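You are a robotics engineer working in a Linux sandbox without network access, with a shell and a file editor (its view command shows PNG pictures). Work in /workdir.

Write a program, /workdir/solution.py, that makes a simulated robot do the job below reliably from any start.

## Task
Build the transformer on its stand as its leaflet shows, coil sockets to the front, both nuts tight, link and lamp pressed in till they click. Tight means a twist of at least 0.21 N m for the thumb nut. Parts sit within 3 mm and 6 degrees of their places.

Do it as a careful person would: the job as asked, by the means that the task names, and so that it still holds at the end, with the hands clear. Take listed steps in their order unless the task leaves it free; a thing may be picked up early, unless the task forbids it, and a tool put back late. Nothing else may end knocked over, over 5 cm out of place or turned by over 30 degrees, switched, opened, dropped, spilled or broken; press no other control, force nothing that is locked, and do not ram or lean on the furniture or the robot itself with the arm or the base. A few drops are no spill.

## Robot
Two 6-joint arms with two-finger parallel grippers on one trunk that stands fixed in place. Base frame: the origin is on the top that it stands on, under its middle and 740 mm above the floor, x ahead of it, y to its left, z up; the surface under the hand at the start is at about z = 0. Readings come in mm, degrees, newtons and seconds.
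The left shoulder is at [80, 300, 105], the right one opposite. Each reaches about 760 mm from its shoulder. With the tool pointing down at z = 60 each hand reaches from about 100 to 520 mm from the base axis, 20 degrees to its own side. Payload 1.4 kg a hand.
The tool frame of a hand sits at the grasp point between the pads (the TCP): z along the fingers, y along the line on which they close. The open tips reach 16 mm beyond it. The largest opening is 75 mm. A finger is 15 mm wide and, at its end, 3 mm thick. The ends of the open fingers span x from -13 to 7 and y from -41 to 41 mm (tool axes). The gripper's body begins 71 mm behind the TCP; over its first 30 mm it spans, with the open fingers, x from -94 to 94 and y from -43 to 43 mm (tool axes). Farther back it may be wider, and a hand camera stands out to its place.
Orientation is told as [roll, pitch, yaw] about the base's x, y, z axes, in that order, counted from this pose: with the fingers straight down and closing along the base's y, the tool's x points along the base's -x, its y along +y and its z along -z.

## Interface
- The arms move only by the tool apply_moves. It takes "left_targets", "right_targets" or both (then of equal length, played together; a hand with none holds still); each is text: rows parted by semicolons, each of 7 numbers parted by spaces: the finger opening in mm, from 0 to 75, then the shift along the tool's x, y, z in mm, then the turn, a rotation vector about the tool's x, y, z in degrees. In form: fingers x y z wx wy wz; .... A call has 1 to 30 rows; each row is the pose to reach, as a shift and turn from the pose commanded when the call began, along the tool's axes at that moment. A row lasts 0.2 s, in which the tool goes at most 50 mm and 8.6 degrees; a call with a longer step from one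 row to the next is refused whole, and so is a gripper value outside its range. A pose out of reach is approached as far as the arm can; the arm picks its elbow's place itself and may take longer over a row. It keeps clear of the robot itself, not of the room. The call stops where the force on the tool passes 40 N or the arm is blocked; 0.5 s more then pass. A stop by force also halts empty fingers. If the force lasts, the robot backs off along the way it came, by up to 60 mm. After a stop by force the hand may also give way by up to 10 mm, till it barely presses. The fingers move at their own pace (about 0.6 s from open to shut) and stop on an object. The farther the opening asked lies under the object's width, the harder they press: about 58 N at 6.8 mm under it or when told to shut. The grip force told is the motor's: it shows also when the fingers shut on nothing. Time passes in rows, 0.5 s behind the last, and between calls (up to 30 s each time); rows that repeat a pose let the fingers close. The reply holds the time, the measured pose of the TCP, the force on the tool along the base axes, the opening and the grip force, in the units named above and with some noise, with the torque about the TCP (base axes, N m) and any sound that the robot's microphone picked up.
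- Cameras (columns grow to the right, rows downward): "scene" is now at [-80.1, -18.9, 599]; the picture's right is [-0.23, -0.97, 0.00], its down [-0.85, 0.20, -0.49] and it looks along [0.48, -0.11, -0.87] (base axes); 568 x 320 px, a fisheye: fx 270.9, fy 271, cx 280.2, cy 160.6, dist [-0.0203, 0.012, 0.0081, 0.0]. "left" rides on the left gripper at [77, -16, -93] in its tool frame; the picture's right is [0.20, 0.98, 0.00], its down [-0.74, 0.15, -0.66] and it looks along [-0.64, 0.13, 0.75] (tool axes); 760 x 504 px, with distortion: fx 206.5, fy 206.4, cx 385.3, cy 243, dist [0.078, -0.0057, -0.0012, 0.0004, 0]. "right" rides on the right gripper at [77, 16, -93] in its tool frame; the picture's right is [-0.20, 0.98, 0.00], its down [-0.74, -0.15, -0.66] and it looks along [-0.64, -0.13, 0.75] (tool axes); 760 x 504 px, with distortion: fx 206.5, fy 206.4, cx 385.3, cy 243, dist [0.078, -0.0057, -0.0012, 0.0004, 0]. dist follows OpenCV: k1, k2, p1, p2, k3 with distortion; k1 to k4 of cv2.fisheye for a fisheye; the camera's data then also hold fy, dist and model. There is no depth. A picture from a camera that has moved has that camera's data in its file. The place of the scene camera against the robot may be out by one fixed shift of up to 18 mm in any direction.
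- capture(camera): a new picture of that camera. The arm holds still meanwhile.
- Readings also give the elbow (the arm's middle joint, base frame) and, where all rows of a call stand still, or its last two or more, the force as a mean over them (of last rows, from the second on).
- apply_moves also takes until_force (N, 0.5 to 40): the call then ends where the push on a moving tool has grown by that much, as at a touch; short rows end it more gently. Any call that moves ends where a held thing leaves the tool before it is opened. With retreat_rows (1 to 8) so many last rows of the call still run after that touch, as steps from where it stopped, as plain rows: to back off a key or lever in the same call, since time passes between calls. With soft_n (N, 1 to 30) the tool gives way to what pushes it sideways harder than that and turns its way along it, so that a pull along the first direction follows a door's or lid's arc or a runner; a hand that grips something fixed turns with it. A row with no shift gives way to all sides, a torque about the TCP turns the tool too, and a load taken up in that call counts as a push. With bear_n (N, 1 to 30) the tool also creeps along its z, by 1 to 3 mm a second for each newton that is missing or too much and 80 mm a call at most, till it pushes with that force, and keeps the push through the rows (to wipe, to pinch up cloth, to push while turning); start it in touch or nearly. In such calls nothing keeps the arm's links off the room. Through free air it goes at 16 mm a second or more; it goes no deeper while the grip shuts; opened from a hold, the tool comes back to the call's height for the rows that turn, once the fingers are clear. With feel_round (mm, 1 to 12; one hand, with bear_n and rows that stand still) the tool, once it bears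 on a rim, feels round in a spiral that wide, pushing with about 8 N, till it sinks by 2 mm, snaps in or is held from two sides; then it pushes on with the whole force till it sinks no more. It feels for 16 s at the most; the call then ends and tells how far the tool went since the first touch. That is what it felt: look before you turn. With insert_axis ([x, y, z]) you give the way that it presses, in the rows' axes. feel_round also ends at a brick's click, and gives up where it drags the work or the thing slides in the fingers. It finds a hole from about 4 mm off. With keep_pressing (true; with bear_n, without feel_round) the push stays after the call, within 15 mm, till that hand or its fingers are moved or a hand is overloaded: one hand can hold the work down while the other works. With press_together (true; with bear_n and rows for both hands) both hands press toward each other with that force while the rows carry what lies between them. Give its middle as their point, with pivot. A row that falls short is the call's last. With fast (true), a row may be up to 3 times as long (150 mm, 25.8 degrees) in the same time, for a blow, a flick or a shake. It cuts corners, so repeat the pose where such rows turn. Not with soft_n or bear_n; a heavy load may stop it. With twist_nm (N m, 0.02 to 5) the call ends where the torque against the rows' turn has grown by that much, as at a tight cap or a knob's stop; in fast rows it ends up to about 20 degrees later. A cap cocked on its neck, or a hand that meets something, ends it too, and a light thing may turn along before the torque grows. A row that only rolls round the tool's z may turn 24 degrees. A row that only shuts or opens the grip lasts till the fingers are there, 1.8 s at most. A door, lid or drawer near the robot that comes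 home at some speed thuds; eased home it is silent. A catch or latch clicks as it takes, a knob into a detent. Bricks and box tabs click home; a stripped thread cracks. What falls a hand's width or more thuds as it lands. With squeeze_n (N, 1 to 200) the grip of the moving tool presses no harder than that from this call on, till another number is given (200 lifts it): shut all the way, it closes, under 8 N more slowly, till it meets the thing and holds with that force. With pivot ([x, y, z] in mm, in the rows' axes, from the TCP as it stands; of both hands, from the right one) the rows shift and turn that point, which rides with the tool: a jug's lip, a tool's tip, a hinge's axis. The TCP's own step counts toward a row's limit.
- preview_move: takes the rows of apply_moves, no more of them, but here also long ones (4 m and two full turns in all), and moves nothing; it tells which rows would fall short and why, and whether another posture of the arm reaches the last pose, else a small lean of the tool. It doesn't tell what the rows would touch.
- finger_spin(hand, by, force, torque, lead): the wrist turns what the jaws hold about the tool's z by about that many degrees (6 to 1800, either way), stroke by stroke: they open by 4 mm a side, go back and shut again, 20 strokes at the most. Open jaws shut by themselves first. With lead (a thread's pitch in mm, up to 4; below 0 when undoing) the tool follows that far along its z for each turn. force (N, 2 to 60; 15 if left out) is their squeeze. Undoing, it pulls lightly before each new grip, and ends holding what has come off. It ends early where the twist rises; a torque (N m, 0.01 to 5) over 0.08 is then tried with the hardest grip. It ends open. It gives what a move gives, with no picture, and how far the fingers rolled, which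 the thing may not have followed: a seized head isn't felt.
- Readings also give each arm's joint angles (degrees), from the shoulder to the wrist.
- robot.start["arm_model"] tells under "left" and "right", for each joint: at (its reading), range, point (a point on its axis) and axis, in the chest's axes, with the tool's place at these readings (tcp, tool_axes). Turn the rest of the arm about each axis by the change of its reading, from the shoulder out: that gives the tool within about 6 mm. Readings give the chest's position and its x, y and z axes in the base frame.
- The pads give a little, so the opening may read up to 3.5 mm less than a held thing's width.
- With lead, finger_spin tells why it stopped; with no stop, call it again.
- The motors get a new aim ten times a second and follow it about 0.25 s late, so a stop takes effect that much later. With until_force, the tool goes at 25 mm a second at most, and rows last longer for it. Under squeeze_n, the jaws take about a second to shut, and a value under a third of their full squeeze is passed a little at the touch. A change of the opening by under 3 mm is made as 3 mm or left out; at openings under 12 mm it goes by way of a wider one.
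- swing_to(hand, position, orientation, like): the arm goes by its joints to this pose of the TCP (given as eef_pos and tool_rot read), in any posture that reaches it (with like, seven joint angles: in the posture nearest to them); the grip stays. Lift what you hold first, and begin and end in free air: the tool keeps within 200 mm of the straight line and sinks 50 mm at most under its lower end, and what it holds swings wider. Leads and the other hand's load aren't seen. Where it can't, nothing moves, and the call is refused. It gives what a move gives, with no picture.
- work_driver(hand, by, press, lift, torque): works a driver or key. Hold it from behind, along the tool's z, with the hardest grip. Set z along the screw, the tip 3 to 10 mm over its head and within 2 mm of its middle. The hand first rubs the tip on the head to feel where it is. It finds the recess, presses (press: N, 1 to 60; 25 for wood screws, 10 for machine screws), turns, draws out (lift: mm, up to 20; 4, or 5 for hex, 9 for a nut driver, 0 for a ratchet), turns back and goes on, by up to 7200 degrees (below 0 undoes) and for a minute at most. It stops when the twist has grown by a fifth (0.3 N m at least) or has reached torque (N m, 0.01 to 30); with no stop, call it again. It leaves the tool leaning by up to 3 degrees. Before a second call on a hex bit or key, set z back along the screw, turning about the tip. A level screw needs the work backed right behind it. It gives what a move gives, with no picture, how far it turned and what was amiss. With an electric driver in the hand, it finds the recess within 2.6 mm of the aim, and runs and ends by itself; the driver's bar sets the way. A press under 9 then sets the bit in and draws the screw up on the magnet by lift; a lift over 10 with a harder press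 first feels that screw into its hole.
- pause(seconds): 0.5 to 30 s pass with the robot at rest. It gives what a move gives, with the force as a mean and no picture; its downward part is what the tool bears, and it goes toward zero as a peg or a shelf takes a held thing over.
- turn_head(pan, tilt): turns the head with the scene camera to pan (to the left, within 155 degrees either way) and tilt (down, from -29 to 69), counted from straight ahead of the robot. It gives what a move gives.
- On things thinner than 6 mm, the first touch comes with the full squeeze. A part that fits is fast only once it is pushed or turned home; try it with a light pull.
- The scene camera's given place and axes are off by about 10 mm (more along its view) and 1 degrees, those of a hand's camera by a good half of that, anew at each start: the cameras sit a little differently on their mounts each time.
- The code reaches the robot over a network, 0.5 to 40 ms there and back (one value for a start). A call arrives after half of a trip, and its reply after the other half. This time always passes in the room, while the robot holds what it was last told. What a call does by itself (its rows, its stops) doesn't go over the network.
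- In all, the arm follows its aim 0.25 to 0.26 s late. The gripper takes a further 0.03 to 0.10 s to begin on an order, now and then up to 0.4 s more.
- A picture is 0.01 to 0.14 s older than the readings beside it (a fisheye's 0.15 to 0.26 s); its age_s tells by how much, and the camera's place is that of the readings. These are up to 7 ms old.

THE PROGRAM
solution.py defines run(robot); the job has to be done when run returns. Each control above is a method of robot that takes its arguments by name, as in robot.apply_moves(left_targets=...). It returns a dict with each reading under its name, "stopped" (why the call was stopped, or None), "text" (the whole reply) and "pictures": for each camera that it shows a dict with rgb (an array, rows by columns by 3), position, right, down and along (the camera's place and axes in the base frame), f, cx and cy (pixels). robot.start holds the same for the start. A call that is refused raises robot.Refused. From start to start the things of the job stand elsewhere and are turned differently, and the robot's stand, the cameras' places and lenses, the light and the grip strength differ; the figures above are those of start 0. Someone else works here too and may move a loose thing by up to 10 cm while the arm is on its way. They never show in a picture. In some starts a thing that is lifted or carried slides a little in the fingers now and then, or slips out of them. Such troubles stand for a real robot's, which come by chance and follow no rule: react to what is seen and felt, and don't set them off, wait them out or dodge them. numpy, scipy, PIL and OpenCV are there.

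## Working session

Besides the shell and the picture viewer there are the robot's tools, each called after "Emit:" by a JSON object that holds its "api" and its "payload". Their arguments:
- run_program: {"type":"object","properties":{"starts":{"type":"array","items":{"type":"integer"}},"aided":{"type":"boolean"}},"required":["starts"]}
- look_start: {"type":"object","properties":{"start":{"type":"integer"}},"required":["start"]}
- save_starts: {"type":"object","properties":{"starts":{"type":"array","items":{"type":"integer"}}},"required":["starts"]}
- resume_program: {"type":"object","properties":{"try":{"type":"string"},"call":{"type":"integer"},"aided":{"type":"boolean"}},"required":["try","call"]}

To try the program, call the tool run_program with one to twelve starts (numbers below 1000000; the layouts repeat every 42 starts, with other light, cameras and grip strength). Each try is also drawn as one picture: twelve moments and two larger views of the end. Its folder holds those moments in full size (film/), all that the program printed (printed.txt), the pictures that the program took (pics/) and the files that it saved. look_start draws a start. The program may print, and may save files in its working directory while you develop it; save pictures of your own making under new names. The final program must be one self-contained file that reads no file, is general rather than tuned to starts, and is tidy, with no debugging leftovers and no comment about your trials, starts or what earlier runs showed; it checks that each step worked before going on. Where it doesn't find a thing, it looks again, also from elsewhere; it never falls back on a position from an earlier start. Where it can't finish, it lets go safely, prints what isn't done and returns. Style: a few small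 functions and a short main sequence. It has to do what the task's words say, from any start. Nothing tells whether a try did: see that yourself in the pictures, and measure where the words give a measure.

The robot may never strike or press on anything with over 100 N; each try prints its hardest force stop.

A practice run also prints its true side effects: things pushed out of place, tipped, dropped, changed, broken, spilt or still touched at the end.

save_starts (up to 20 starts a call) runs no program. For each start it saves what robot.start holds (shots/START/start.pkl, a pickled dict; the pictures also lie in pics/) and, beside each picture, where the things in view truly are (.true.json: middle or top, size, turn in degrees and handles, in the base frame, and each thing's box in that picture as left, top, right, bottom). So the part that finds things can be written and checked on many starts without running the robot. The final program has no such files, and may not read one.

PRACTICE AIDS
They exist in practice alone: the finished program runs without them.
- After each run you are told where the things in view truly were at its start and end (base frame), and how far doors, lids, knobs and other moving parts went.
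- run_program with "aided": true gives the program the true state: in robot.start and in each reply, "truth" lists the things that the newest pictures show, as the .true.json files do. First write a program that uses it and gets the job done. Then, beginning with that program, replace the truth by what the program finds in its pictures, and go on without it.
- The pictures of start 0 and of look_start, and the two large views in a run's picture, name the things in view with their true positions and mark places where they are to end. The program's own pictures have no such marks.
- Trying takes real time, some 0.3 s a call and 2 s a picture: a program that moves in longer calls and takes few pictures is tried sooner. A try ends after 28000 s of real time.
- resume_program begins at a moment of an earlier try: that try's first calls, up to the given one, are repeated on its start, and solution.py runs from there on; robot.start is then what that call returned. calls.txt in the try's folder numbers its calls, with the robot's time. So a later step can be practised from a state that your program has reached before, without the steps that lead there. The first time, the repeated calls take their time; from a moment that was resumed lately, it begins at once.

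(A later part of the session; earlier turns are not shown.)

```bash
cd /workdir; cat src/j_skills.py
```

```text
# ---------------------------------------------------------------- picking and placing

def pick(cell, thing, direct):
    """Take a thing up, finding it anew if it was lost. Returns the arm that holds it."""
    if thing.pose is None:
        cell.find_again(thing)
    way = plan(cell, thing, cell.terrain(thing), direct)
    if not np.isfinite(way.cost):
        thing.lose(thing.pose)
        raise Failed(f"no grip on the {thing.name} is within reach")
    arm, tool = way.arm, way.grip @ way.lean
    arm.plan, arm.opening, thing.pose = way, way.hold.opening, way.pose
    cell.travel(arm, above(thing.pose @ tool, LIFT))
    cell.check(arm, thing, 3)
    arm.settle(above(thing.pose @ tool, 24), 2)
    cell.check(arm, thing, 1.5)
    arm.settle(above(thing.pose @ tool, 1.5))
    arm.settle(thing.pose @ tool, .8)
    arm.grip = inv(thing.pose) @ arm.tool() @ inv(way.lean)
    arm.grip_doubt = spread(1.2, .6, 1.2, 1, 2, 1) + spread(0, .1, 0, .6, 0, 0) * untwist(way.lean)[3] ** 2
    arm.fingers(0)
    note("width", arm.width)
    if not arm.holds():
        raise Failed(f"the fingers missed the {thing.name}")
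    arm.held, thing.pose = thing, None
    arm.load, arm.lever = thing.weight, apply(inv(arm.grip), thing.shape.middle[None])[0]
    arm.rise(max(LIFT, thing.entry + 6))
    cell.look(arm)
    return arm


def line_up(cell, arm, height):
    """Bring the held thing to that height over its place, as the camera sees it."""
    thing = arm.held
    for k in range(4):
        view = cell.look(arm)
        if not view.grip_seen:
            arm.plan = arm.plan._replace(direct=False)
            raise Failed(f"the {thing.name} is not to be seen in the fingers")
        if thing.mate is not cell.stand and cell.track(view, thing.mate, .5):
            thing.mate.pose = levelled(thing.mate)
        goal, ends = above(thing.target(), height) @ arm.grip, apply(inv(arm.grip), box([0], pm(thing.span), [0]))
        miss = apply(arm.tool(), ends) - apply(goal, ends)
        note("miss", miss.ravel())
        if k and norm(miss * [1, 1, .5], axis=1).max() < .5:
            return
        arm.settle(goal, .4 if k else 1.5, ends)
        if k and norm(miss, axis=1).max() < 3:
            return


def levelled(thing):
    """A seated thing's pose without the errors in height and tilt, which its support rules out."""
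    return thing.target() @ twist(untwist(inv(thing.target()) @ thing.pose) * [1, 1, 0, 0, 0, 1])


def lower(arm, goal, rest=0., widest=5):
    """Go down till rest mm over the goal, circling with a light push wherever it sticks. Returns whether it got there."""
    radius = 0
    aim = left = arm.tool()[Z, 3] - goal[Z, 3]
    while True:
        left = min(left, arm.tool()[Z, 3] - goal[Z, 3])
        note("lower", round(aim, 1), radius, (arm.tool() - goal)[:3, 3])
        if left < rest + 2.2 and aim < rest - 1:
            return True
        if left - aim < 3.5:
            aim = max(aim - 6, left - 6.5, rest - 2)
            arm.go(arm.line(above(goal, aim), 3), free=False)
        elif radius < widest:
            radius, aim = radius + 1, left - 3 - radius / 2
            arm.go(arm.joints(pose(ring(0, 0, radius + .5, aim, 8)) @ goal), free=False)
        else:
            return False


def let_go(arm):
    arm.relax()
    arm.held.pose, arm.held = arm.tool() @ inv(arm.grip), None
    arm.fingers(arm.plan.hold.opening)


def put_down(cell, arm):
    """Put the held thing on a free spot, if possible on one from which it is easy to take to its place."""
    thing, terrain = arm.held, cell.terrain()
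    spots = free_spots(cell, thing, 400)
    cost = effort(arm, arm.plan.hold.hand, lifted(above(spots, 2.5)), arm.grip[None], terrain)[:, 0]
    if not np.isfinite(cost).any():
        raise Failed(f"there is no room to put the {thing.name} down")
    spot = spots[(cost + np.minimum(onward(cell, thing, spots), 500)).argmin()]
    cell.travel(arm, above(spot, LIFT) @ arm.grip)
    cell.look(arm)
    arm.settle(above(spot, 8) @ arm.grip, 2)
    lower(arm, spot @ arm.grip, widest=0)
    let_go(arm)
    arm.rise(28)
    cell.check(arm, thing, 3)


def suits(cell, arm):
    """Whether the grip, as it has turned out, lets the held thing go to its place."""
    cost = arrival(arm, arm.held, arm.plan.hold, arm.grip[None], cell.terrain(), 1)[:, 0]
    note("suits", cost.min())
    arm.grip = arm.held.turns[cost.argmin()] @ arm.grip
    return cost.min() < arm.plan.cost + 40


def insert(cell, arm):
    """Carry the held thing to its place and lower it as far as it goes by itself."""
    thing = arm.held
    cell.travel(arm, above(thing.target(), thing.entry + STANDOFF) @ arm.grip)
    for attempt in range(5):
        line_up(cell, arm, thing.entry + 3)
        goal = thing.target() @ arm.grip
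        if lower(arm, goal, thing.proud) and (thing.entry or attempt > 2 or norm((arm.tool() - goal)[:2, 3]) < 1.5):
            note("inserted", thing.name, attempt)
            return
        arm.go(arm.line(above(goal, thing.entry + 5)))
    arm.plan = arm.plan._replace(direct=False)
    raise Failed(f"the {thing.name} does not go into its place")


def set_in(cell, arm):
    """Put the held thing in its place, back off and see that it sits there."""
    thing = arm.held
    insert(cell, arm)
    let_go(arm)
    place = thing.pose = above(thing.target(), thing.proud)
    arm.rise(28)
    cell.check(arm, thing, 2.5, discoloured=.35)
    off = untwist(inv(place) @ thing.pose)
    note("seated", thing.name, off)
    if norm(off[:2]) > 2 or abs(off[Z]) > 3 + thing.proud / 2 or norm(off[3:]) > 3.5 + thing.proud / 2:
        raise Failed(f"the {thing.name} does not sit right")
    thing.pose, thing.seated = above(levelled(thing), thing.proud), True


def press_home(cell, plug):
    """Press on both ends of a plug with the fingertips, harder and harder till it clicks."""
    tips, opening, top = np.array([6., 0, 16]), 19, plug.shape.solids[0][1][:, Z].max()
    yaws, tilts = np.mgrid[-24:25:6, 25:55:2.5].reshape(2, -1)
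    grips, terrain = shift(-1, 0, top) @ turn(Z, yaws) @ turn(Y, -tilts) @ DOWN @ pose(-tips), cell.terrain(plug)
    costs = {arm: effort(arm, hand_points(opening), lifted(plug.target()[None]), grips, terrain, 24)[0] + (yaws / 8) ** 2
             for arm in cell.arms.values()}
    arm = min(costs, key=lambda arm: costs[arm].min())
    grip = grips[costs[arm].argmin()]
    note("pressing", plug.name, costs[arm].min(), arm.side, yaws[costs[arm].argmin()], tilts[costs[arm].argmin()])
    if not np.isfinite(costs[arm].min()):
        raise Failed(f"no hand can press on the {plug.name}")
    arm.opening, arm.lever, arm.clicked = opening, tips, False
    cell.travel(arm, above(plug.pose @ grip, 32))
    for height, play in (22, 2), (4, .8):
        cell.check(arm, plug, .5, least=.3, discoloured=.35)
        arm.settle(above(plug.pose @ grip, height), play, tips[None])
    arm.go(arm.line(above(plug.pose @ grip, -plug.proud), 3), free=False)
    for force in range(6, 37, 3):
        arm.bear(push(arm.tool(), force))
        note("press", force, untwist(inv(plug.target()) @ arm.tool() @ inv(grip)), arm.reply[arm.side + "_contact_force"])
        if arm.clicked:
            break
    arm.relax()
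    arm.rise(35)
    if not arm.clicked:
        raise Failed(f"the {plug.name} does not click")
    plug.pose = levelled(plug)
```

```bash
cd /workdir; cat src/k_nuts.py src/m_main.py src/z_dev.py dev/x1.py dev/mk.sh
```

```text
# ---------------------------------------------------------------- the nuts

PITCH = 1.25
FACET, ACROSS_FACETS = 45, 27.5
IDLE, SNUG, TIGHT = .09, .12, .45


def nut_height(cell, nut):
    """Look how high the nut is over its place. If it is not made out, go by the turns that it was given."""
    fit = align(cell.look(nut.arm), [(NUT, EYE)], nut.pose, spread(.2, .2, 2, .1, .1, .1), cell.known(nut))
    note("gap", round(fit.share, 2), round(fit.pose[Z, 3] - nut.target()[Z, 3], 2))
    return (fit.pose[Z, 3] - nut.bias if fit.share > .38 else nut.pose[Z, 3]) - nut.target()[Z, 3]


def put_on_post(cell, arm):
    """Leave the nut on its post, where it sinks to the start of the thread."""
    nut = arm.held
    insert(cell, arm)
    let_go(arm)
    nut.arm, nut.grip, nut.angle, nut.bias = arm, above(arm.grip, 1), 0., 0.
    nut.pose = above(nut.target(), nut.proud)
    arm.settle(nut.pose @ nut.grip)
    nut.bias, nut.seated = nut_height(cell, nut) - nut.proud, True


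def reach_nut(cell, nut):
    arm, tool = nut.arm, nut.pose @ nut.grip
    if max(apart(arm.tool(), tool)) > 4:
        arm.opening = nut.holds[0].opening
        cell.travel(arm, above(tool, 20))
        cell.look(arm)
        arm.settle(above(tool, 14), 2)
    arm.settle(tool)


def roll(nut, angle, free=True):
    """Turn the hand about the post till it is so many degrees clockwise of its grip. Returns the twist that it feels."""
    arm = nut.arm
    now = -untwist(inv(nut.pose) @ arm.fix @ arm.model.tool(arm.aim) @ inv(nut.grip))[5]
    arm.go(arm.joints(nut.pose @ turn(Z, -np.linspace(now, angle, int(abs(angle - now) / 7) + 2)[1:]) @ nut.grip), free)
    note("stroke", angle, round(arm.reply[arm.side + "_ft_torque"][Z] - IDLE, 2), untwist(inv(nut.pose @ turn(Z, -angle)) @ arm.tool() @ inv(nut.grip)), arm.width, free)
    return arm.reply[arm.side + "_ft_torque"][Z] - IDLE


def release(nut, turned):
    nut.pose = above(nut.pose, -PITCH * turned / 360)
    nut.arm.fingers(nut.holds[0].opening)


def spin(nut):
    """A quick stroke with a light grip. Returns the twist at its end."""
    nut.arm.fingers(0, 25)
    if not nut.arm.holds():
        nut.lose(nut.pose)
        raise Failed(f"the {nut.name} is not on its post")
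    felt = roll(nut, STROKE, free=False)
    release(nut, STROKE)
    roll(nut, 0)
    return felt


def run_down(cell, nut, clearance=.7):
    """Spin the nut down to just over the bar, which one nut alone would lever off the yoke."""
    fall = PITCH * STROKE / 360
    reach_nut(cell, nut)
    for _ in range(6):
        gap = nut_height(cell, nut)
        nut.pose, last = above(nut.target(), gap), gap < 2.2
        for _ in range(min(12, round((gap - clearance) / fall) - (0 if last else 3))):
            if spin(nut) > .08 and last:
                break
        if last:
            return nut.arm.rise(20)
    raise Failed(f"the {nut.name} does not run down its post")


def grip_facets(nut):
    """Shut the fingers hard where the knurl is narrowest, since elsewhere they roll off it."""
    for _ in range(7):
        roll(nut, nut.angle)
        nut.arm.fingers(0)
        if nut.arm.width < ACROSS_FACETS:
            return
        release(nut, 0)
        nut.angle = (nut.angle + FACET / 7) % FACET
    nut.arm.fingers(0)


def tighten(cell, nut, limit):
    """Turn the nut in small steps till it takes that twist. Returns the degrees that it gave."""
    step, total = 3 if limit > SNUG else 6, 0
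    reach_nut(cell, nut)
    while total < 720:
        grip_facets(nut)
        for angle in np.arange(nut.angle + step, STROKE, step):
            felt = roll(nut, angle, free=False)
            if felt > limit:
                break
        nut.arm.relax()
        release(nut, angle - nut.angle)
        total, nut.angle = total + angle - nut.angle, angle % FACET
        if felt > limit:
            nut.arm.rise(20)
            note("tight", nut.name, limit, round(total), round(felt, 2))
            return total
    raise Failed(f"the {nut.name} does not get tight")


# ---------------------------------------------------------------- the job

def recover(cell):
    """After a mishap: note what was dropped and where it happened, free the fingers of whatever isn't carried, and go up."""
    for arm in cell.arms.values():
        if arm.held and not arm.holds():
            arm.held.lose(arm.tool() @ inv(arm.grip))
            arm.held = None
        if arm.opening == 0 and not arm.held:
            arm.relax()
            arm.fingers(min(OPEN, max(arm.width + 8, arm.plan.hold.opening)))
        arm.aim, arm.way, arm.sag, arm.load = arm.q, np.zeros(6), np.zeros(6), arm.held.weight if arm.held else np.zeros(3)
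        if arm.tool()[Z, 3] < 170:
            arm.troubles.append(arm.q)
            arm.rise(max(30, arm.held.entry + 6 if arm.held else 0))


def persist(step, cell, *details, tries=6):
    """Carry out a step, and take it up again after each mishap."""
    for attempt in range(tries):
        try:
            if attempt:
                recover(cell)
            return step(cell, *details)
        except (Failed, cell.robot.Refused) as mishap:
            print(f"Mishap: {mishap}.")
            note("mishap", str(mishap)); checkpoint(cell, "mishap")
            reason = mishap
    raise Failed(reason)


def get_bearings(cell):
    """Find the stand, calibrate each arm that can work at it, find the parts and map the bench."""
    cell.find_stand()
    views = []
    for side, arm in list(cell.arms.items()):
        if norm((cell.stand.pose[:3, 3] - SHOULDER[side])[:2]) < 590:
            with suppress(Failed):
                views += persist(Cell.survey, cell, arm, 7, tries=3)
                continue
        cell.park(cell.arms.pop(side), cell.terrain(floor=75))
    if not cell.arms:
        raise Failed("neither hand's camera finds the stand")
    cell.map_ground(views)
    cell.find(cell.holder, cell.holder.rests, views, *cell.area(), 3)
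    for part in cell.parts:
        part.lose(cell.stand.pose)
        cell.find(part, part.rests[:2 if part.shape is LINK else 1], views, *cell.area())
    cell.map_ground(views)


def carrier(cell, thing, direct):
    return next((arm for arm in cell.arms.values() if arm.held is thing), None) or pick(cell, thing, direct)


def bring_within_reach(cell, thing):
    """Move a part now if the transformer is going to be in the way of picking it up."""
    if thing.pose is not None:
        later = plan(cell, thing, cell.terrain(thing, turn_of=thing)).cost
        if later < 80 or plan(cell, thing, cell.terrain(thing), False).cost > later - 15:
            return
    put_down(cell, carrier(cell, thing, False))


def install(cell, thing):
    """Take a part to its place, by way of a free spot if it needs a new grip."""
    for _ in range(4):
        arm = carrier(cell, thing, True)
        if arm.plan.direct and suits(cell, arm):
            return (put_on_post if thing.shape is NUT else set_in)(cell, arm)
        put_down(cell, arm)
    raise Failed(f"no grip on the {thing.name} suits its place")


def assemble(cell, part):
    """Install a part. A nut is then run down its post, a plug pressed home."""
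    if not part.seated:
        install(cell, part)
    if part.proud:
        (run_down if part.shape is NUT else press_home)(cell, part)


def clamp(cell, nuts):
    """Tighten the nuts in turn till neither gives any more."""
    for nut in nuts:
        persist(tighten, cell, nut, SNUG)
    for _ in range(5):
        if max(persist(tighten, cell, nut, TIGHT) for nut in nuts) < 10:
            return
    raise Failed("the nuts keep giving")


def withdraw(cell):
    """Put down whatever is still held, and take the hands clear."""
    recover(cell)
    for arm in cell.arms.values():
        if arm.held:
            put_down(cell, arm)
    for arm in cell.arms.values():
        cell.park(arm, cell.terrain())


def build(cell, to_do):
    """The steps of the leaflet. Each is struck off the list when it is done."""
    *stack, link, lamp = cell.parts
    get_bearings(cell)
    checkpoint(cell, "survey")
    for part in stack[4], link, lamp:
        persist(bring_within_reach, cell, part)
    for part in stack:
        persist(assemble, cell, part)
        to_do.remove(part.name)
        checkpoint(cell, part.name.split()[0])
    clamp(cell, stack[:4:-1])
    to_do.remove("tightening")
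    checkpoint(cell, "tight")
    for part in link, lamp:
        persist(assemble, cell, part)
        to_do.remove(part.name)
        checkpoint(cell, part.name)


def run(robot):
    cell = Cell(robot)
    to_do = [part.name for part in cell.parts] + ["tightening"]
    with suppress(Failed, robot.Refused):
        build(cell, to_do)
    with suppress(Failed):
        persist(withdraw, cell, tries=3)
    print(f"Not done: {', '.join(to_do)}." if to_do else "The transformer is built.")


# ---- development only
import pickle, time, io, os, traceback
np.set_printoptions(precision=2, suppress=True, linewidth=170)
class Stream(list):
    file = None
    def append(self, l):
        self.file = self.file or open("log.pkl", "wb"); pickle.dump(l, self.file)
        list.append(self, l[:1] if l[0] in ("look", "move", "said") else l)
LOG, TEXT, LOUD = Stream(), [], {"!"}
def note(kind, *a):
    if kind == "move":
        arm, want, cmd, options = a
        LOG.append((kind, arm.side, want, cmd, arm.q, arm.sag, arm.way, arm.tool(), options, {k: v for k, v in arm.reply.items() if k not in ("pictures", "truth")}, arm.load))
    elif kind == "text":
        extra = [l for l in a[0].split("\n") if not l.startswith(("left_", "right_", "clock", "chest", "head ", "head_", "left joints", "right joints"))]
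        if extra and CELL: note("said", extra)
    elif kind == "look":
        arm, view = a
        LOG.append((kind, arm.side, view.picture, view.pose, view.table, arm.q, arm.width, arm.model.mount(), view.located, view.fit.share, view.fit.support,
                    (arm.held.name, arm.grip) if arm.held else None, [(t.name, t.pose) for t in CELL[0].things if t.pose is not None] if CELL else []))
        TEXT.append(f"look {sum(l[0] == 'look' for l in LOG) - 1} {arm.side} {view.fit.share:.2f} {view.fit.support:.0f} fix {(arm.tool() - arm.model.tool(arm.q))[:3, 3]}")
    else:
        LOG.append((kind,) + a)
        TEXT.append(" ".join(str(x) for x in (kind,) + a))
        if kind in LOUD: print(TEXT[-1])
CELL = []
class Counted:
    def __init__(self, robot): self._r, self.n, self.start, self.Refused, self.truth = robot, 0, robot.start, robot.Refused, {}
    def __getattr__(self, name):
        f = getattr(self._r, name)
        def call(**k):
            self.n += 1
            r = f(**k); self.last = r
            return r
        return call
def checkpoint(cell, label):
    shapes = {id(v): k for k, v in globals().items() if isinstance(v, Shape)}
    class P(pickle.Pickler):
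        def persistent_id(self, o):
            if isinstance(o, type) and globals().get(o.__name__) is o and o.__module__ == Cell.__module__: return ("class", o.__name__)
            if o is cell.robot: return ("robot",)
            if isinstance(o, Plan): return ("plan", {**o._asdict(), "arm": None})
            if isinstance(o, Thing): return ("thing", o.name)
            if isinstance(o, Shape) and id(o) in shapes: return ("class", shapes[id(o)])
            if isinstance(o, View): return ("view", o.picture, o.pose, o.riders, o.table)
    state = {t.name: {k: v for k, v in t.__dict__.items() if k in ("pose", "seated", "last_seen", "arm", "grip", "angle", "bias")} for t in cell.things}
    d = dict(cell.__dict__)
    for k in ("ground", "litter", "bare"): d[k] = cv2.imencode(".png", np.uint16(d[k] * 10))[1]
    if label == "mishap": label += str(cell.robot.n)
    with open(f"ck_{label}.pkl", "wb") as f: P(f).dump((cell.robot.n, state, d, cell.robot.start if "pictures" in cell.robot.start else None))
    TEXT.append(f"ck {label} {cell.robot.n}")
def restore(robot, path):
    stand = Thing("stand", STAND); things = {t.name: t for t in [stand, Thing("holder", HOLDER)] + parts_list(stand)}
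    class U(pickle.Unpickler):
        def persistent_load(self, p):
            if p[0] == "class": return globals()[p[1]]
            if p[0] == "plan": return Plan(**p[1])
            if p[0] == "robot": return robot
            if p[0] == "thing": return things[p[1]]
            v = View(p[1], p[2], p[3]); v.table = p[4]; return v
    robot.n, state, d, robot.start = U(open(path, "rb")).load()
    for k, v in state.items(): things[k].__dict__.update(v)
    cell = Cell.__new__(Cell); cell.__dict__.update(d)
    for a in cell.arms.values(): 
        a.__dict__.setdefault("troubles", []); a.__dict__.setdefault("grip_doubt", spread(1, 1, 1, 1, 1, 1))
        if np.ndim(a.load) == 0: a.load = np.array([0, 0, a.load])
    for k in ("ground", "litter", "bare"): setattr(cell, k, (cv2.imdecode(d[k], -1) / 10).astype(np.float32 if k == "ground" else np.uint8))
    g = cell.ground[:400]; g[g > 50] = 50
    return cell
def truth_pose(x):
    n = x['name']; c = x.get('centre'); y = x.get('yaw', 0)
    kind = [k for k in ('core', 'coil', 'yoke', 'bar', 'nut', 'link', 'lamp', 'holder') if k in n.split()]
    if not kind: return None
    kind = kind[0]; T = pose(c) @ turn(2, y - 90)
    if kind == 'coil': return n.split()[0], pose((c[0], c[1], c[2] - 23)) @ turn(2, y + 90) @ shift(10.5, 0, 0)
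    if x['tilt'] > 45: T = T @ turn(1, 90)
    T = T @ shift(0, 0, -x['size'][2] / 2)
    if kind == 'nut': T[2, 3] -= .5
    return kind, T
def session(robot, body):
    resumed = robot.start["clock"] > 1; robot = Counted(robot)
    import cProfile, resource; profile = cProfile.Profile(); profile.enable()
    try:
        if resumed: CELL.append(restore(robot, open("/workdir/dev/resume.txt").read().strip()))
        body(robot, CELL[0] if resumed else None)
    except Exception:
        print(traceback.format_exc()[-260:])
    finally:
        print(" ".join(f"{l[1].split()[0]}{l[2][:3].round(1)}".replace("  ", " ") for l in LOG if l[0] == "seated"), [l[2] for l in LOG if l[0] == "inserted"], *[f"{l[3]}/{l[4]}" for l in LOG if l[0] == "tight"])
        LOG.file.close(); profile.disable(); profile.dump_stats("prof"); print(f"cpu {time.process_time():.0f} rss {resource.getrusage(0).ru_maxrss >> 10}"); open("notes.txt", "w").write("\n".join(TEXT))
def report(cell):
    tr = [truth_pose(x) for x in cell.robot.start.get("truth", []) + cell.robot.seen]; S = cell.stand.pose
    ys = np.array([-70, -120, -170, -270]); W = S @ inv(shift(335.5 if S[0, 3] > 305 else 285.5, ys[abs(ys - S[1, 3]).argmin()]))
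    out = []
    for t in cell.things[1:]:
        d = [norm((apply(W @ p[1], t.shape.middle[None]) - apply(t.pose, t.shape.middle[None]))) for p in tr if p and p[0] in t.name.split() and t.pose is not None]
        f = [l for l in LOG if l[0] == "find" and l[1] == t.name]
        if len(f) > 2 or not d or min(d) > 4: out.append(f"{t.name.split()[0]} {f[-1][2]}x{len(f)}" + (" BAD" if not d or min(d) > 4 else ""))
    print(", ".join(out))
def body(robot, cell):
    if not cell:
        robot.seen = []; cap = robot._r.capture
        def capture(**k):
            robot.n += 1; r = cap(**k); robot.seen += r.get("truth", []); return r
        robot.capture = capture
        cell = Cell(robot); CELL.append(cell); get_bearings(cell); report(cell); checkpoint(cell, "survey")
    if not cell.parts[0].seated:
        for thing in cell.parts[4:5] + cell.parts[7:]: persist(bring_within_reach, cell, thing)
    cell.__dict__.setdefault("done", [t.name for t in cell.parts if t.seated])
    for thing in cell.parts:
        if thing.name == "link" and not hasattr(cell, "tight"):
            clamp(cell, cell.parts[6:4:-1])
            cell.tight = 1; checkpoint(cell, "tight")
        if thing.name in cell.done: continue
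        persist(assemble, cell, thing); cell.done.append(thing.name)
        checkpoint(cell, thing.name.split()[0])
    persist(withdraw, cell)
    print("DONE")
def run(robot): session(robot, body)
#!/bin/bash
cat /workdir/src/[a-z]_*.py "$@" > /workdir/solution.py && python -m py_compile /workdir/solution.py
```

```bash
cd /workdir; grep -v "^said\|^settle" runs/023_start36/notes.txt | cut -c1-200 | head -230
```

```text
plan link 28.0 right 0 [  0.     1.     0.     0.71   0.    -0.71 -10.25   0.    36.25] 0.0 True
look 0 right 0.52 450 fix [0.29 0.08 0.19]
track link 0.63 33 0.89 [ 1.09  0.72 -0.09  0.   -0.   -0.69]
look 1 right 0.42 365 fix [0.04 0.14 0.14]
track link 0.53 27 0.77 [ 0.47 -0.2   0.2  -0.13  0.11  0.03]
width 29.5
grip 0.62 [ 0.01  0.16 -0.01 -0.26 -0.62  0.1 ]
look 2 right 0.49 419 fix [ 0.39  0.97 -0.19]
suits 15.01258520487762
grip 0.62 [ 0.45  0.07  0.39 -0.01 -0.17 -0.05]
look 3 right 0.59 672 fix [ 0.03 -0.16 -0.11]
track red coil 0.59 119 0.72 [-0.19 -0.45 -0.01 -0.25 -0.07  0.32]
miss [ 1.5  -0.24  7.91  1.64 -0.24  7.93]
grip 0.65 [-0.75  0.05 -0.89 -0.17  0.13  0.09]
look 4 right 0.62 689 fix [-0.03  0.1  -0.06]
track red coil 0.59 98 0.72 [-0.13 -0.09 -0.02 -0.2  -0.1   0.01]
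miss [-1.02  1.51  2.2  -1.14  1.51  2.24]
lower 17.6 0 [-0.4   0.06 17.59]
lower 11.6 0 [ 0.62 -0.04 12.61]
lower 6.1 0 [ 0.71 -0.18 12.1 ]
lower 9.1 1 [ 0.92 -0.42 12.36]
lower 5.6 1 [ 0.84 -0.17 12.23]
lower 8.6 2 [ 1.12 -0.13 12.37]
lower 8.1 3 [ 1.42 -0.62 12.38]
lower 7.6 4 [ 1.76 -2.03  6.51]
lower 2 4 [ 1.08 -0.42  4.71]
inserted link 0
look 5 right 0.61 697 fix [-0.03 -0.86 -0.11]
track link 0.77 40 0.73 [-1.9   0.34 -0.71  0.02 -0.14 -1.11]
seated link [-1.9   0.34 -0.71  0.02 -0.14 -1.11]
pressing link 19.360373225430088 right -18.0 40.0
look 6 right 0.56 677 fix [-0.32  0.34  0.04]
track link 0.46 28 0.79 [-0.06  0.02 -0.01 -0.07 -0.05  0.01]
look 7 right 0.57 673 fix [-0.26  0.25 -0.01]
track link 0.43 26 0.74 [-0.11  0.   -0.03 -0.04 -0.14  0.01]
press 6 [-2.19  1.27  0.59  0.45 -0.59 -1.14] [-2.5, -0.1, 4.2]
press 9 [-2.39  1.28  0.18  0.48 -0.49 -1.32] [-1.9, -0.4, 8.1]
press 12 [-3.24  1.41 -0.74  0.43 -0.16 -1.24] [-2.3, -0.1, 10.3]
press 15 [-3.77  1.89 -2.44  0.52  0.12 -0.98] [-0.3, 2.0, 13.9]
press 18 [-4.53  1.75 -3.35  0.58  0.52 -0.95] [-2.9, 1.0, 16.3]
press 21 [-5.66  1.47 -4.86  0.57  0.73 -0.98] [-1.2, 0.9, 17.4]
ck link 652
plan lamp 53.0 right 0 [ -0.    -1.     0.     0.97   0.     0.26 -12.07   0.    19.26] 0.0 False
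look 8 right 0.43 58 fix [0. 0. 0.]
track lamp 0.77 95 0.83 [ 0.18 -0.48  1.71  0.3   0.17  0.12]
look 9 right 0.39 33 fix [0. 0. 0.]
track lamp 0.7 92 0.61 [-0.01  0.   -0.38  0.13  0.07  0.01]
width 29.0
grip 0.74 [-0.28  0.03 -0.52  0.1  -0.66 -0.03]
look 10 right 0.43 57 fix [0. 0. 0.]
grip 0.62 [-0.06  0.01  0.17  0.02 -0.13 -0.08]
look 11 right 0.87 30 fix [0. 0. 0.]
lower 7.3 0 [-0.94 -0.79  7.33]
lower 1.3 0 [1.11 0.84 1.42]
lower -2.0 0 [ 0.23  0.49 -1.37]
look 12 right 0.90 31 fix [0. 0. 0.]
track lamp 0.74 96 0.77 [ 0.07 -3.97  0.76  0.42  0.16  0.03]
plan lamp 40.0 right 0 [  0.     1.     0.     0.92   0.    -0.38 -11.55   0.    27.28] 0.0 True
look 13 right 0.64 89 fix [-0.13  0.52  0.07]
track lamp 0.68 89 0.9 [ 0.01 -0.59  1.15 -0.31 -0.16  0.01]
look 14 right 0.48 53 fix [-0.14  0.55  0.08]
track lamp 0.69 94 0.82 [-0.02 -0.07 -0.31 -0.02 -0.28  0.09]
width 29.0
grip 0.66 [-0.53 -0.45 -0.46  0.21 -0.02  0.04]
look 15 right 0.63 89 fix [-0.5   0.62  0.16]
suits 30.431984253531006
grip 0.63 [-0.01 -0.08 -0.03  0.02  0.02  0.02]
look 16 right 0.49 520 fix [ 0.94 -0.01  2.38]
track blue coil 0.41 57 0.58 [ 0.08  0.5  -0.01  0.11  0.02 -0.39]
miss [ 1.07 -1.6  10.88  0.89 -1.6  10.9 ]
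grip 0.68 [ 0.1  -0.01 -0.09 -0.04  0.16  0.01]
look 17 right 0.51 524 fix [0.96 0.27 2.38]
track blue coil 0.57 65 0.47 [-0.03  0.2   0.02  0.24  0.1  -0.17]
miss [-0.14  0.11  1.86 -0.18  0.11  1.82]
lower 16.3 0 [-0.09  0.08 16.32]
lower 10.3 0 [ 0.17 -0.64 11.69]
lower 5.2 0 [ 0.83 -0.88  6.16]
lower 2 0 [ 0.79 -0.59  3.26]
inserted lamp 0
look 18 right 0.48 487 fix [ 0.67 -0.37  1.77]
track lamp 0.57 50 0.18 [ 1.88 -1.29 -2.77  0.26 -0.25  0.04]
seated lamp [ 1.88 -1.29 -2.77  0.26 -0.25  0.04]
mishap the lamp does not sit right
ck mishap707 707
plan lamp 104.0 right 0 [ 0.    1.   -0.    0.79 -0.   -0.61 -9.92  0.   30.11] 0.0 True
look 19 right 0.58 596 fix [ 0.32 -0.13 -0.32]
track lamp 0.69 65 0.42 [-1.08  0.74 -0.93  0.27 -0.05 -0.62]
look 20 right 0.54 627 fix [ 0.22  0.05 -0.16]
track lamp 0.64 58 0.3 [ 0.29 -0.21 -0.13  0.36  0.01  0.28]
width 29.0
grip 0.68 [-0.71  0.33 -0.07 -0.29  0.18  0.17]
look 21 right 0.59 637 fix [ 0.48 -0.19 -0.29]
suits 36.053226161235976
grip 0.61 [-0.08  0.04 -0.07 -0.03  0.29  0.05]
look 22 right 0.53 615 fix [ 0.02  0.18 -0.44]
track blue coil 0.54 112 0.59 [-0.22  0.13 -0.06  0.25 -0.42 -0.05]
miss [ 0.25  0.1  10.88  0.23  0.1  10.96]
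grip 0.7 [ 0.08 -0.01 -0.15 -0.01  0.32  0.11]
look 23 right 0.57 649 fix [ 0.35 -0.06 -0.46]
track blue coil 0.59 79 0.51 [-0.15  0.02 -0.02  0.1  -0.13 -0.02]
miss [-0.64 -0.04  0.38 -0.65 -0.04  0.47]
lower 16.1 0 [ 0.19 -0.4  16.14]
lower 10.1 0 [ 0.95  1.44 12.57]
lower 6.1 0 [ 3.19  0.29 12.23]
lower 9.2 1 [ 3.48  0.45 11.57]
lower 5.1 1 [ 3.29 -0.48 12.51]
lower 8.1 2 [ 3.97  0.75 11.1 ]
lower 4.6 2 [ 3.97  0.1  12.63]
lower 7.1 3 [ 2.11 -2.05  3.85]
lower 2 3 [ 1.32 -0.47  4.12]
inserted lamp 0
look 24 right 0.60 674 fix [ 0.25  0.02 -0.33]
track lamp 0.38 37 0.16 [-3.4  -0.89 -1.24  0.05 -0.27  0.18]
seated lamp [-3.4  -0.89 -1.24  0.05 -0.27  0.18]
mishap the lamp does not sit right
ck mishap747 747
plan lamp 119.0 right 0 [  0.     1.     0.     0.92   0.    -0.38 -11.55   0.    27.28] 9.999999999999998 True
look 25 right 0.26 291 fix [0. 0. 0.]
track lamp 0.46 45 0.03 [-3.53  0.35 -2.02  0.25 -0.19  0.21]
mishap the lamp is not where it was
ck mishap750 750
look 26 right 0.53 359 fix [-0.1  -0.13  0.07]
track lamp 0.52 33 0.48 [ 1.88 -0.43 -0.24  0.11  0.01  1.46]
plan lamp 138.0 right 0 [  0.     1.    -0.     0.92  -0.    -0.38 -13.4    0.    28.05] 0.0 True
look 27 right 0.27 304 fix [0. 0. 0.]
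track lamp 0.36 42 -0.05 [-0.77 -1.4   0.92  0.13  0.04  0.73]
mishap the lamp is not where it was
ck mishap755 755
look 28 right 0.54 291 fix [-0.26 -0.18 -0.05]
track lamp 0.64 44 0.11 [-0.22 -1.56 -0.45  0.13 -0.34 -0.09]
plan lamp 164.0 right 0 [ 0.   -1.   -0.   -0.79  0.   -0.61 13.49  0.   32.85] 9.999999999999998 False
look 29 right 0.60 694 fix [ 0.11  0.71 -0.01]
track lamp 0.47 46 0.29 [ 1.9  -0.82 -0.93 -0.13  0.14  0.85]
look 30 right 0.55 655 fix [ 0.09  0.17 -0.34]
track lamp 0.47 47 0.18 [ 0.54 -0.28 -0.21 -0.11  0.1   0.09]
width 29.8
grip 0.58 [ 2.32 -0.15  2.37 -3.3   0.44  0.06]
look 31 right 0.60 683 fix [0.05 0.23 0.54]
grip 0.6 [-2.95 -0.54  4.64  0.58  1.05  0.3 ]
look 32 right 0.45 302 fix [-0.28 -0.1   0.92]
lower 8.4 0 [0.16 2.16 8.44]
lower 2.4 0 [-0.25 -0.73  2.89]
lower -2.0 0 [-0.35 -0.87 -0.19]
look 33 right 0.46 283 fix [0.14 0.02 0.71]
track lamp 0.68 85 0.86 [-0.17  0.2   0.29  0.01 -0.11 -0.05]
plan lamp 95.0 right 0 [  0.     1.    -0.     0.92  -0.    -0.38 -11.55   0.    27.28] 0.0 True
look 34 right 0.49 259 fix [ 0.03 -0.02 -0.1 ]
track lamp 0.74 97 0.86 [ 0.23  0.09 -0.52 -0.33  0.1  -0.05]
look 35 right 0.46 189 fix [ 0.13 -0.39  0.07]
track lamp 0.73 100 0.62 [ 0.01 -0.11 -0.05 -0.01 -0.07  0.03]
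width 29.0
grip 0.66 [-0.11  0.01  0.17 -0.03 -0.04  0.11]
look 36 right 0.47 253 fix [ 0.25 -0.49 -0.09]
suits 87.78365040968065
grip 0.66 [-0.01 -0.08  0.08  0.01  0.03 -0.05]
look 37 right 0.51 579 fix [0.63 0.21 1.96]
track blue coil 0.47 71 0.56 [-0.01 -0.03  0.03  0.31  0.16  0.  ]
miss [-0.6  -1.15  9.28 -0.64 -1.15  9.25]
grip 0.7 [-0.11 -0.03  0.05  0.   -0.04 -0.08]
look 38 right 0.53 546 fix [0.32 0.07 1.75]
track blue coil 0.58 68 0.5 [-0.07 -0.01 -0.02  0.28 -0.14 -0.07]
miss [ 0.13 -1.15  0.89  0.15 -1.15  0.85]
lower 16.8 0 [ 0.15 -1.77 16.78]
lower 10.8 0 [ 0.46  0.2  14.45]
lower 11.4 1 [ 1.06 -0.39 10.92]
lower 5.4 1 [ 1.8  -0.23 11.44]
lower 7.4 2 [ 2.   -2.01  7.33]
lower 2 2 [ 1.19 -0.63  5.44]
inserted lamp 0
look 39 right 0.50 508 fix [0.06 0.16 1.66]
track lamp 0.39 33 0.01 [-0.32 -0.94 -1.57 -0.01 -0.25 -1.15]
seated lamp [-0.32 -0.94 -1.57 -0.01 -0.25 -1.15]
pressing lamp 64.81044770652109 right -24.0 40.0
look 40 right 0.55 653 fix [-0.18  0.04 -0.44]
track lamp 0.3 30 0.0 [-0.1  -0.13 -0.01  0.25 -0.22  0.04]
mishap the lamp is not where it was
ck mishap817 817
look 41 right 0.53 489 fix [-0.24 -0.26 -0.2 ]
track lamp 0.65 64 0.56 [-0.74 -0.87 -0.73  0.   -0.34  0.55]
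plan lamp 168.0 right 0 [  0.     1.     0.     0.79   0.    -0.61 -13.49   0.    32.85] 9.999999999999998 False
look 42 right 0.61 676 fix [ 0.09  0.2  -0.05]
track lamp 0.48 47 0.19 [-0.8   0.01 -0.82  0.05 -0.11 -0.66]
look 43 right 0.57 679 fix [-0.06  0.83 -0.32]
track lamp 0.42 42 0.28 [-0.37  0.1  -0.05  0.21 -0.07  0.  ]
width 29.8
grip 0.54 [ 1.09 -0.37  1.42 -6.2   0.03  0.12]
look 44 right 0.59 668 fix [0.32 0.4  0.17]
grip 0.51 [-0.56 -0.19  0.44 -0.88 -0.41 -0.01]
look 45 right 0.52 273 fix [-0.01  0.16  0.38]
lower 7.5 0 [-0.73  0.38  7.48]
lower 1.5 0 [0.76 0.71 2.49]
lower -2.0 0 [2.46 0.56 2.23]
look 46 right 0.50 238 fix [0.08 0.35 0.44]
track lamp 0.67 76 0.78 [ 0.22  0.24 -0.92  0.84  0.05 -0.01]
plan lamp 95.0 right 0 [  0.     1.     0.     0.92   0.    -0.38 -11.55   0.    27.28] 0.0 True
look 47 right 0.44 160 fix [0.13 0.29 0.06]
track lamp 0.72 93 0.86 [ 0.38 -0.16 -0.62 -0.13  0.18 -0.11]
look 48 right 0.40 94 fix [0.15 0.31 0.06]
track lamp 0.68 93 0.7 [ 0.09 -0.39  0.19  0.04  0.19 -0.13]
width 29.0
grip 0.63 [-0.61  0.72  0.99 -0.4   0.11  0.06]
look 49 right 0.46 161 fix [-0.04  0.44  0.23]
suits 86.85234822518137
grip 0.66 [-0.15  0.09  0.2   0.04  0.41 -0.26]
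look 50 right 0.52 582 fix [ 0.47 -0.61  1.89]
track blue coil 0.44 76 0.52 [-0.05 -0.02  0.    0.18  0.05 -0.06]
miss [ 0.31 -0.18  7.33  0.29 -0.18  7.25]
grip 0.69 [-0.09  0.02  0.05  0.02  0.14 -0.08]
look 51 right 0.53 561 fix [ 0.6  -0.41  1.78]
track blue coil 0.51 71 0.56 [-0.09 -0.03  0.01  0.23  0.04 -0.03]
miss [-0.18  0.24  1.95 -0.26  0.24  1.91]
lower 16.0 0 [-0.02  0.32 15.99]
lower 10.0 0 [ 0.19 -0.86 12.09]
lower 5.6 0 [-0.09 -0.89 11.28]
lower 8.3 1 [ 0.38 -0.37 11.5 ]
lower 4.8 1 [ 0.11 -1.08 11.36]
lower 7.8 2 [ 0.59 -2.08  3.85]
lower 2 2 [ 0.19 -1.4   2.08]
inserted lamp 0
look 52 right 0.52 555 fix [ 0.54 -0.53  1.69]
track lamp 0.46 44 0.07 [ 0.18 -0.73 -1.85  0.23  0.03 -1.06]
seated lamp [ 0.18 -0.73 -1.85  0.23  0.03 -1.06]
pressing lamp 93.56772769978176 right -24.0 40.0
look 53 right 0.55 651 fix [-0.22 -0.2  -0.39]
track lamp 0.37 37 0.01 [-0.11 -0.2  -0.    0.27 -0.18  0.06]
look 54 right 0.54 631 fix [-0.23  0.   -0.35]
track lamp 0.33 33 -0.02 [-0.04 -0.09 -0.    0.21 -0.1   0.05]
mishap the lamp is not where it was
ck mishap879 879
```

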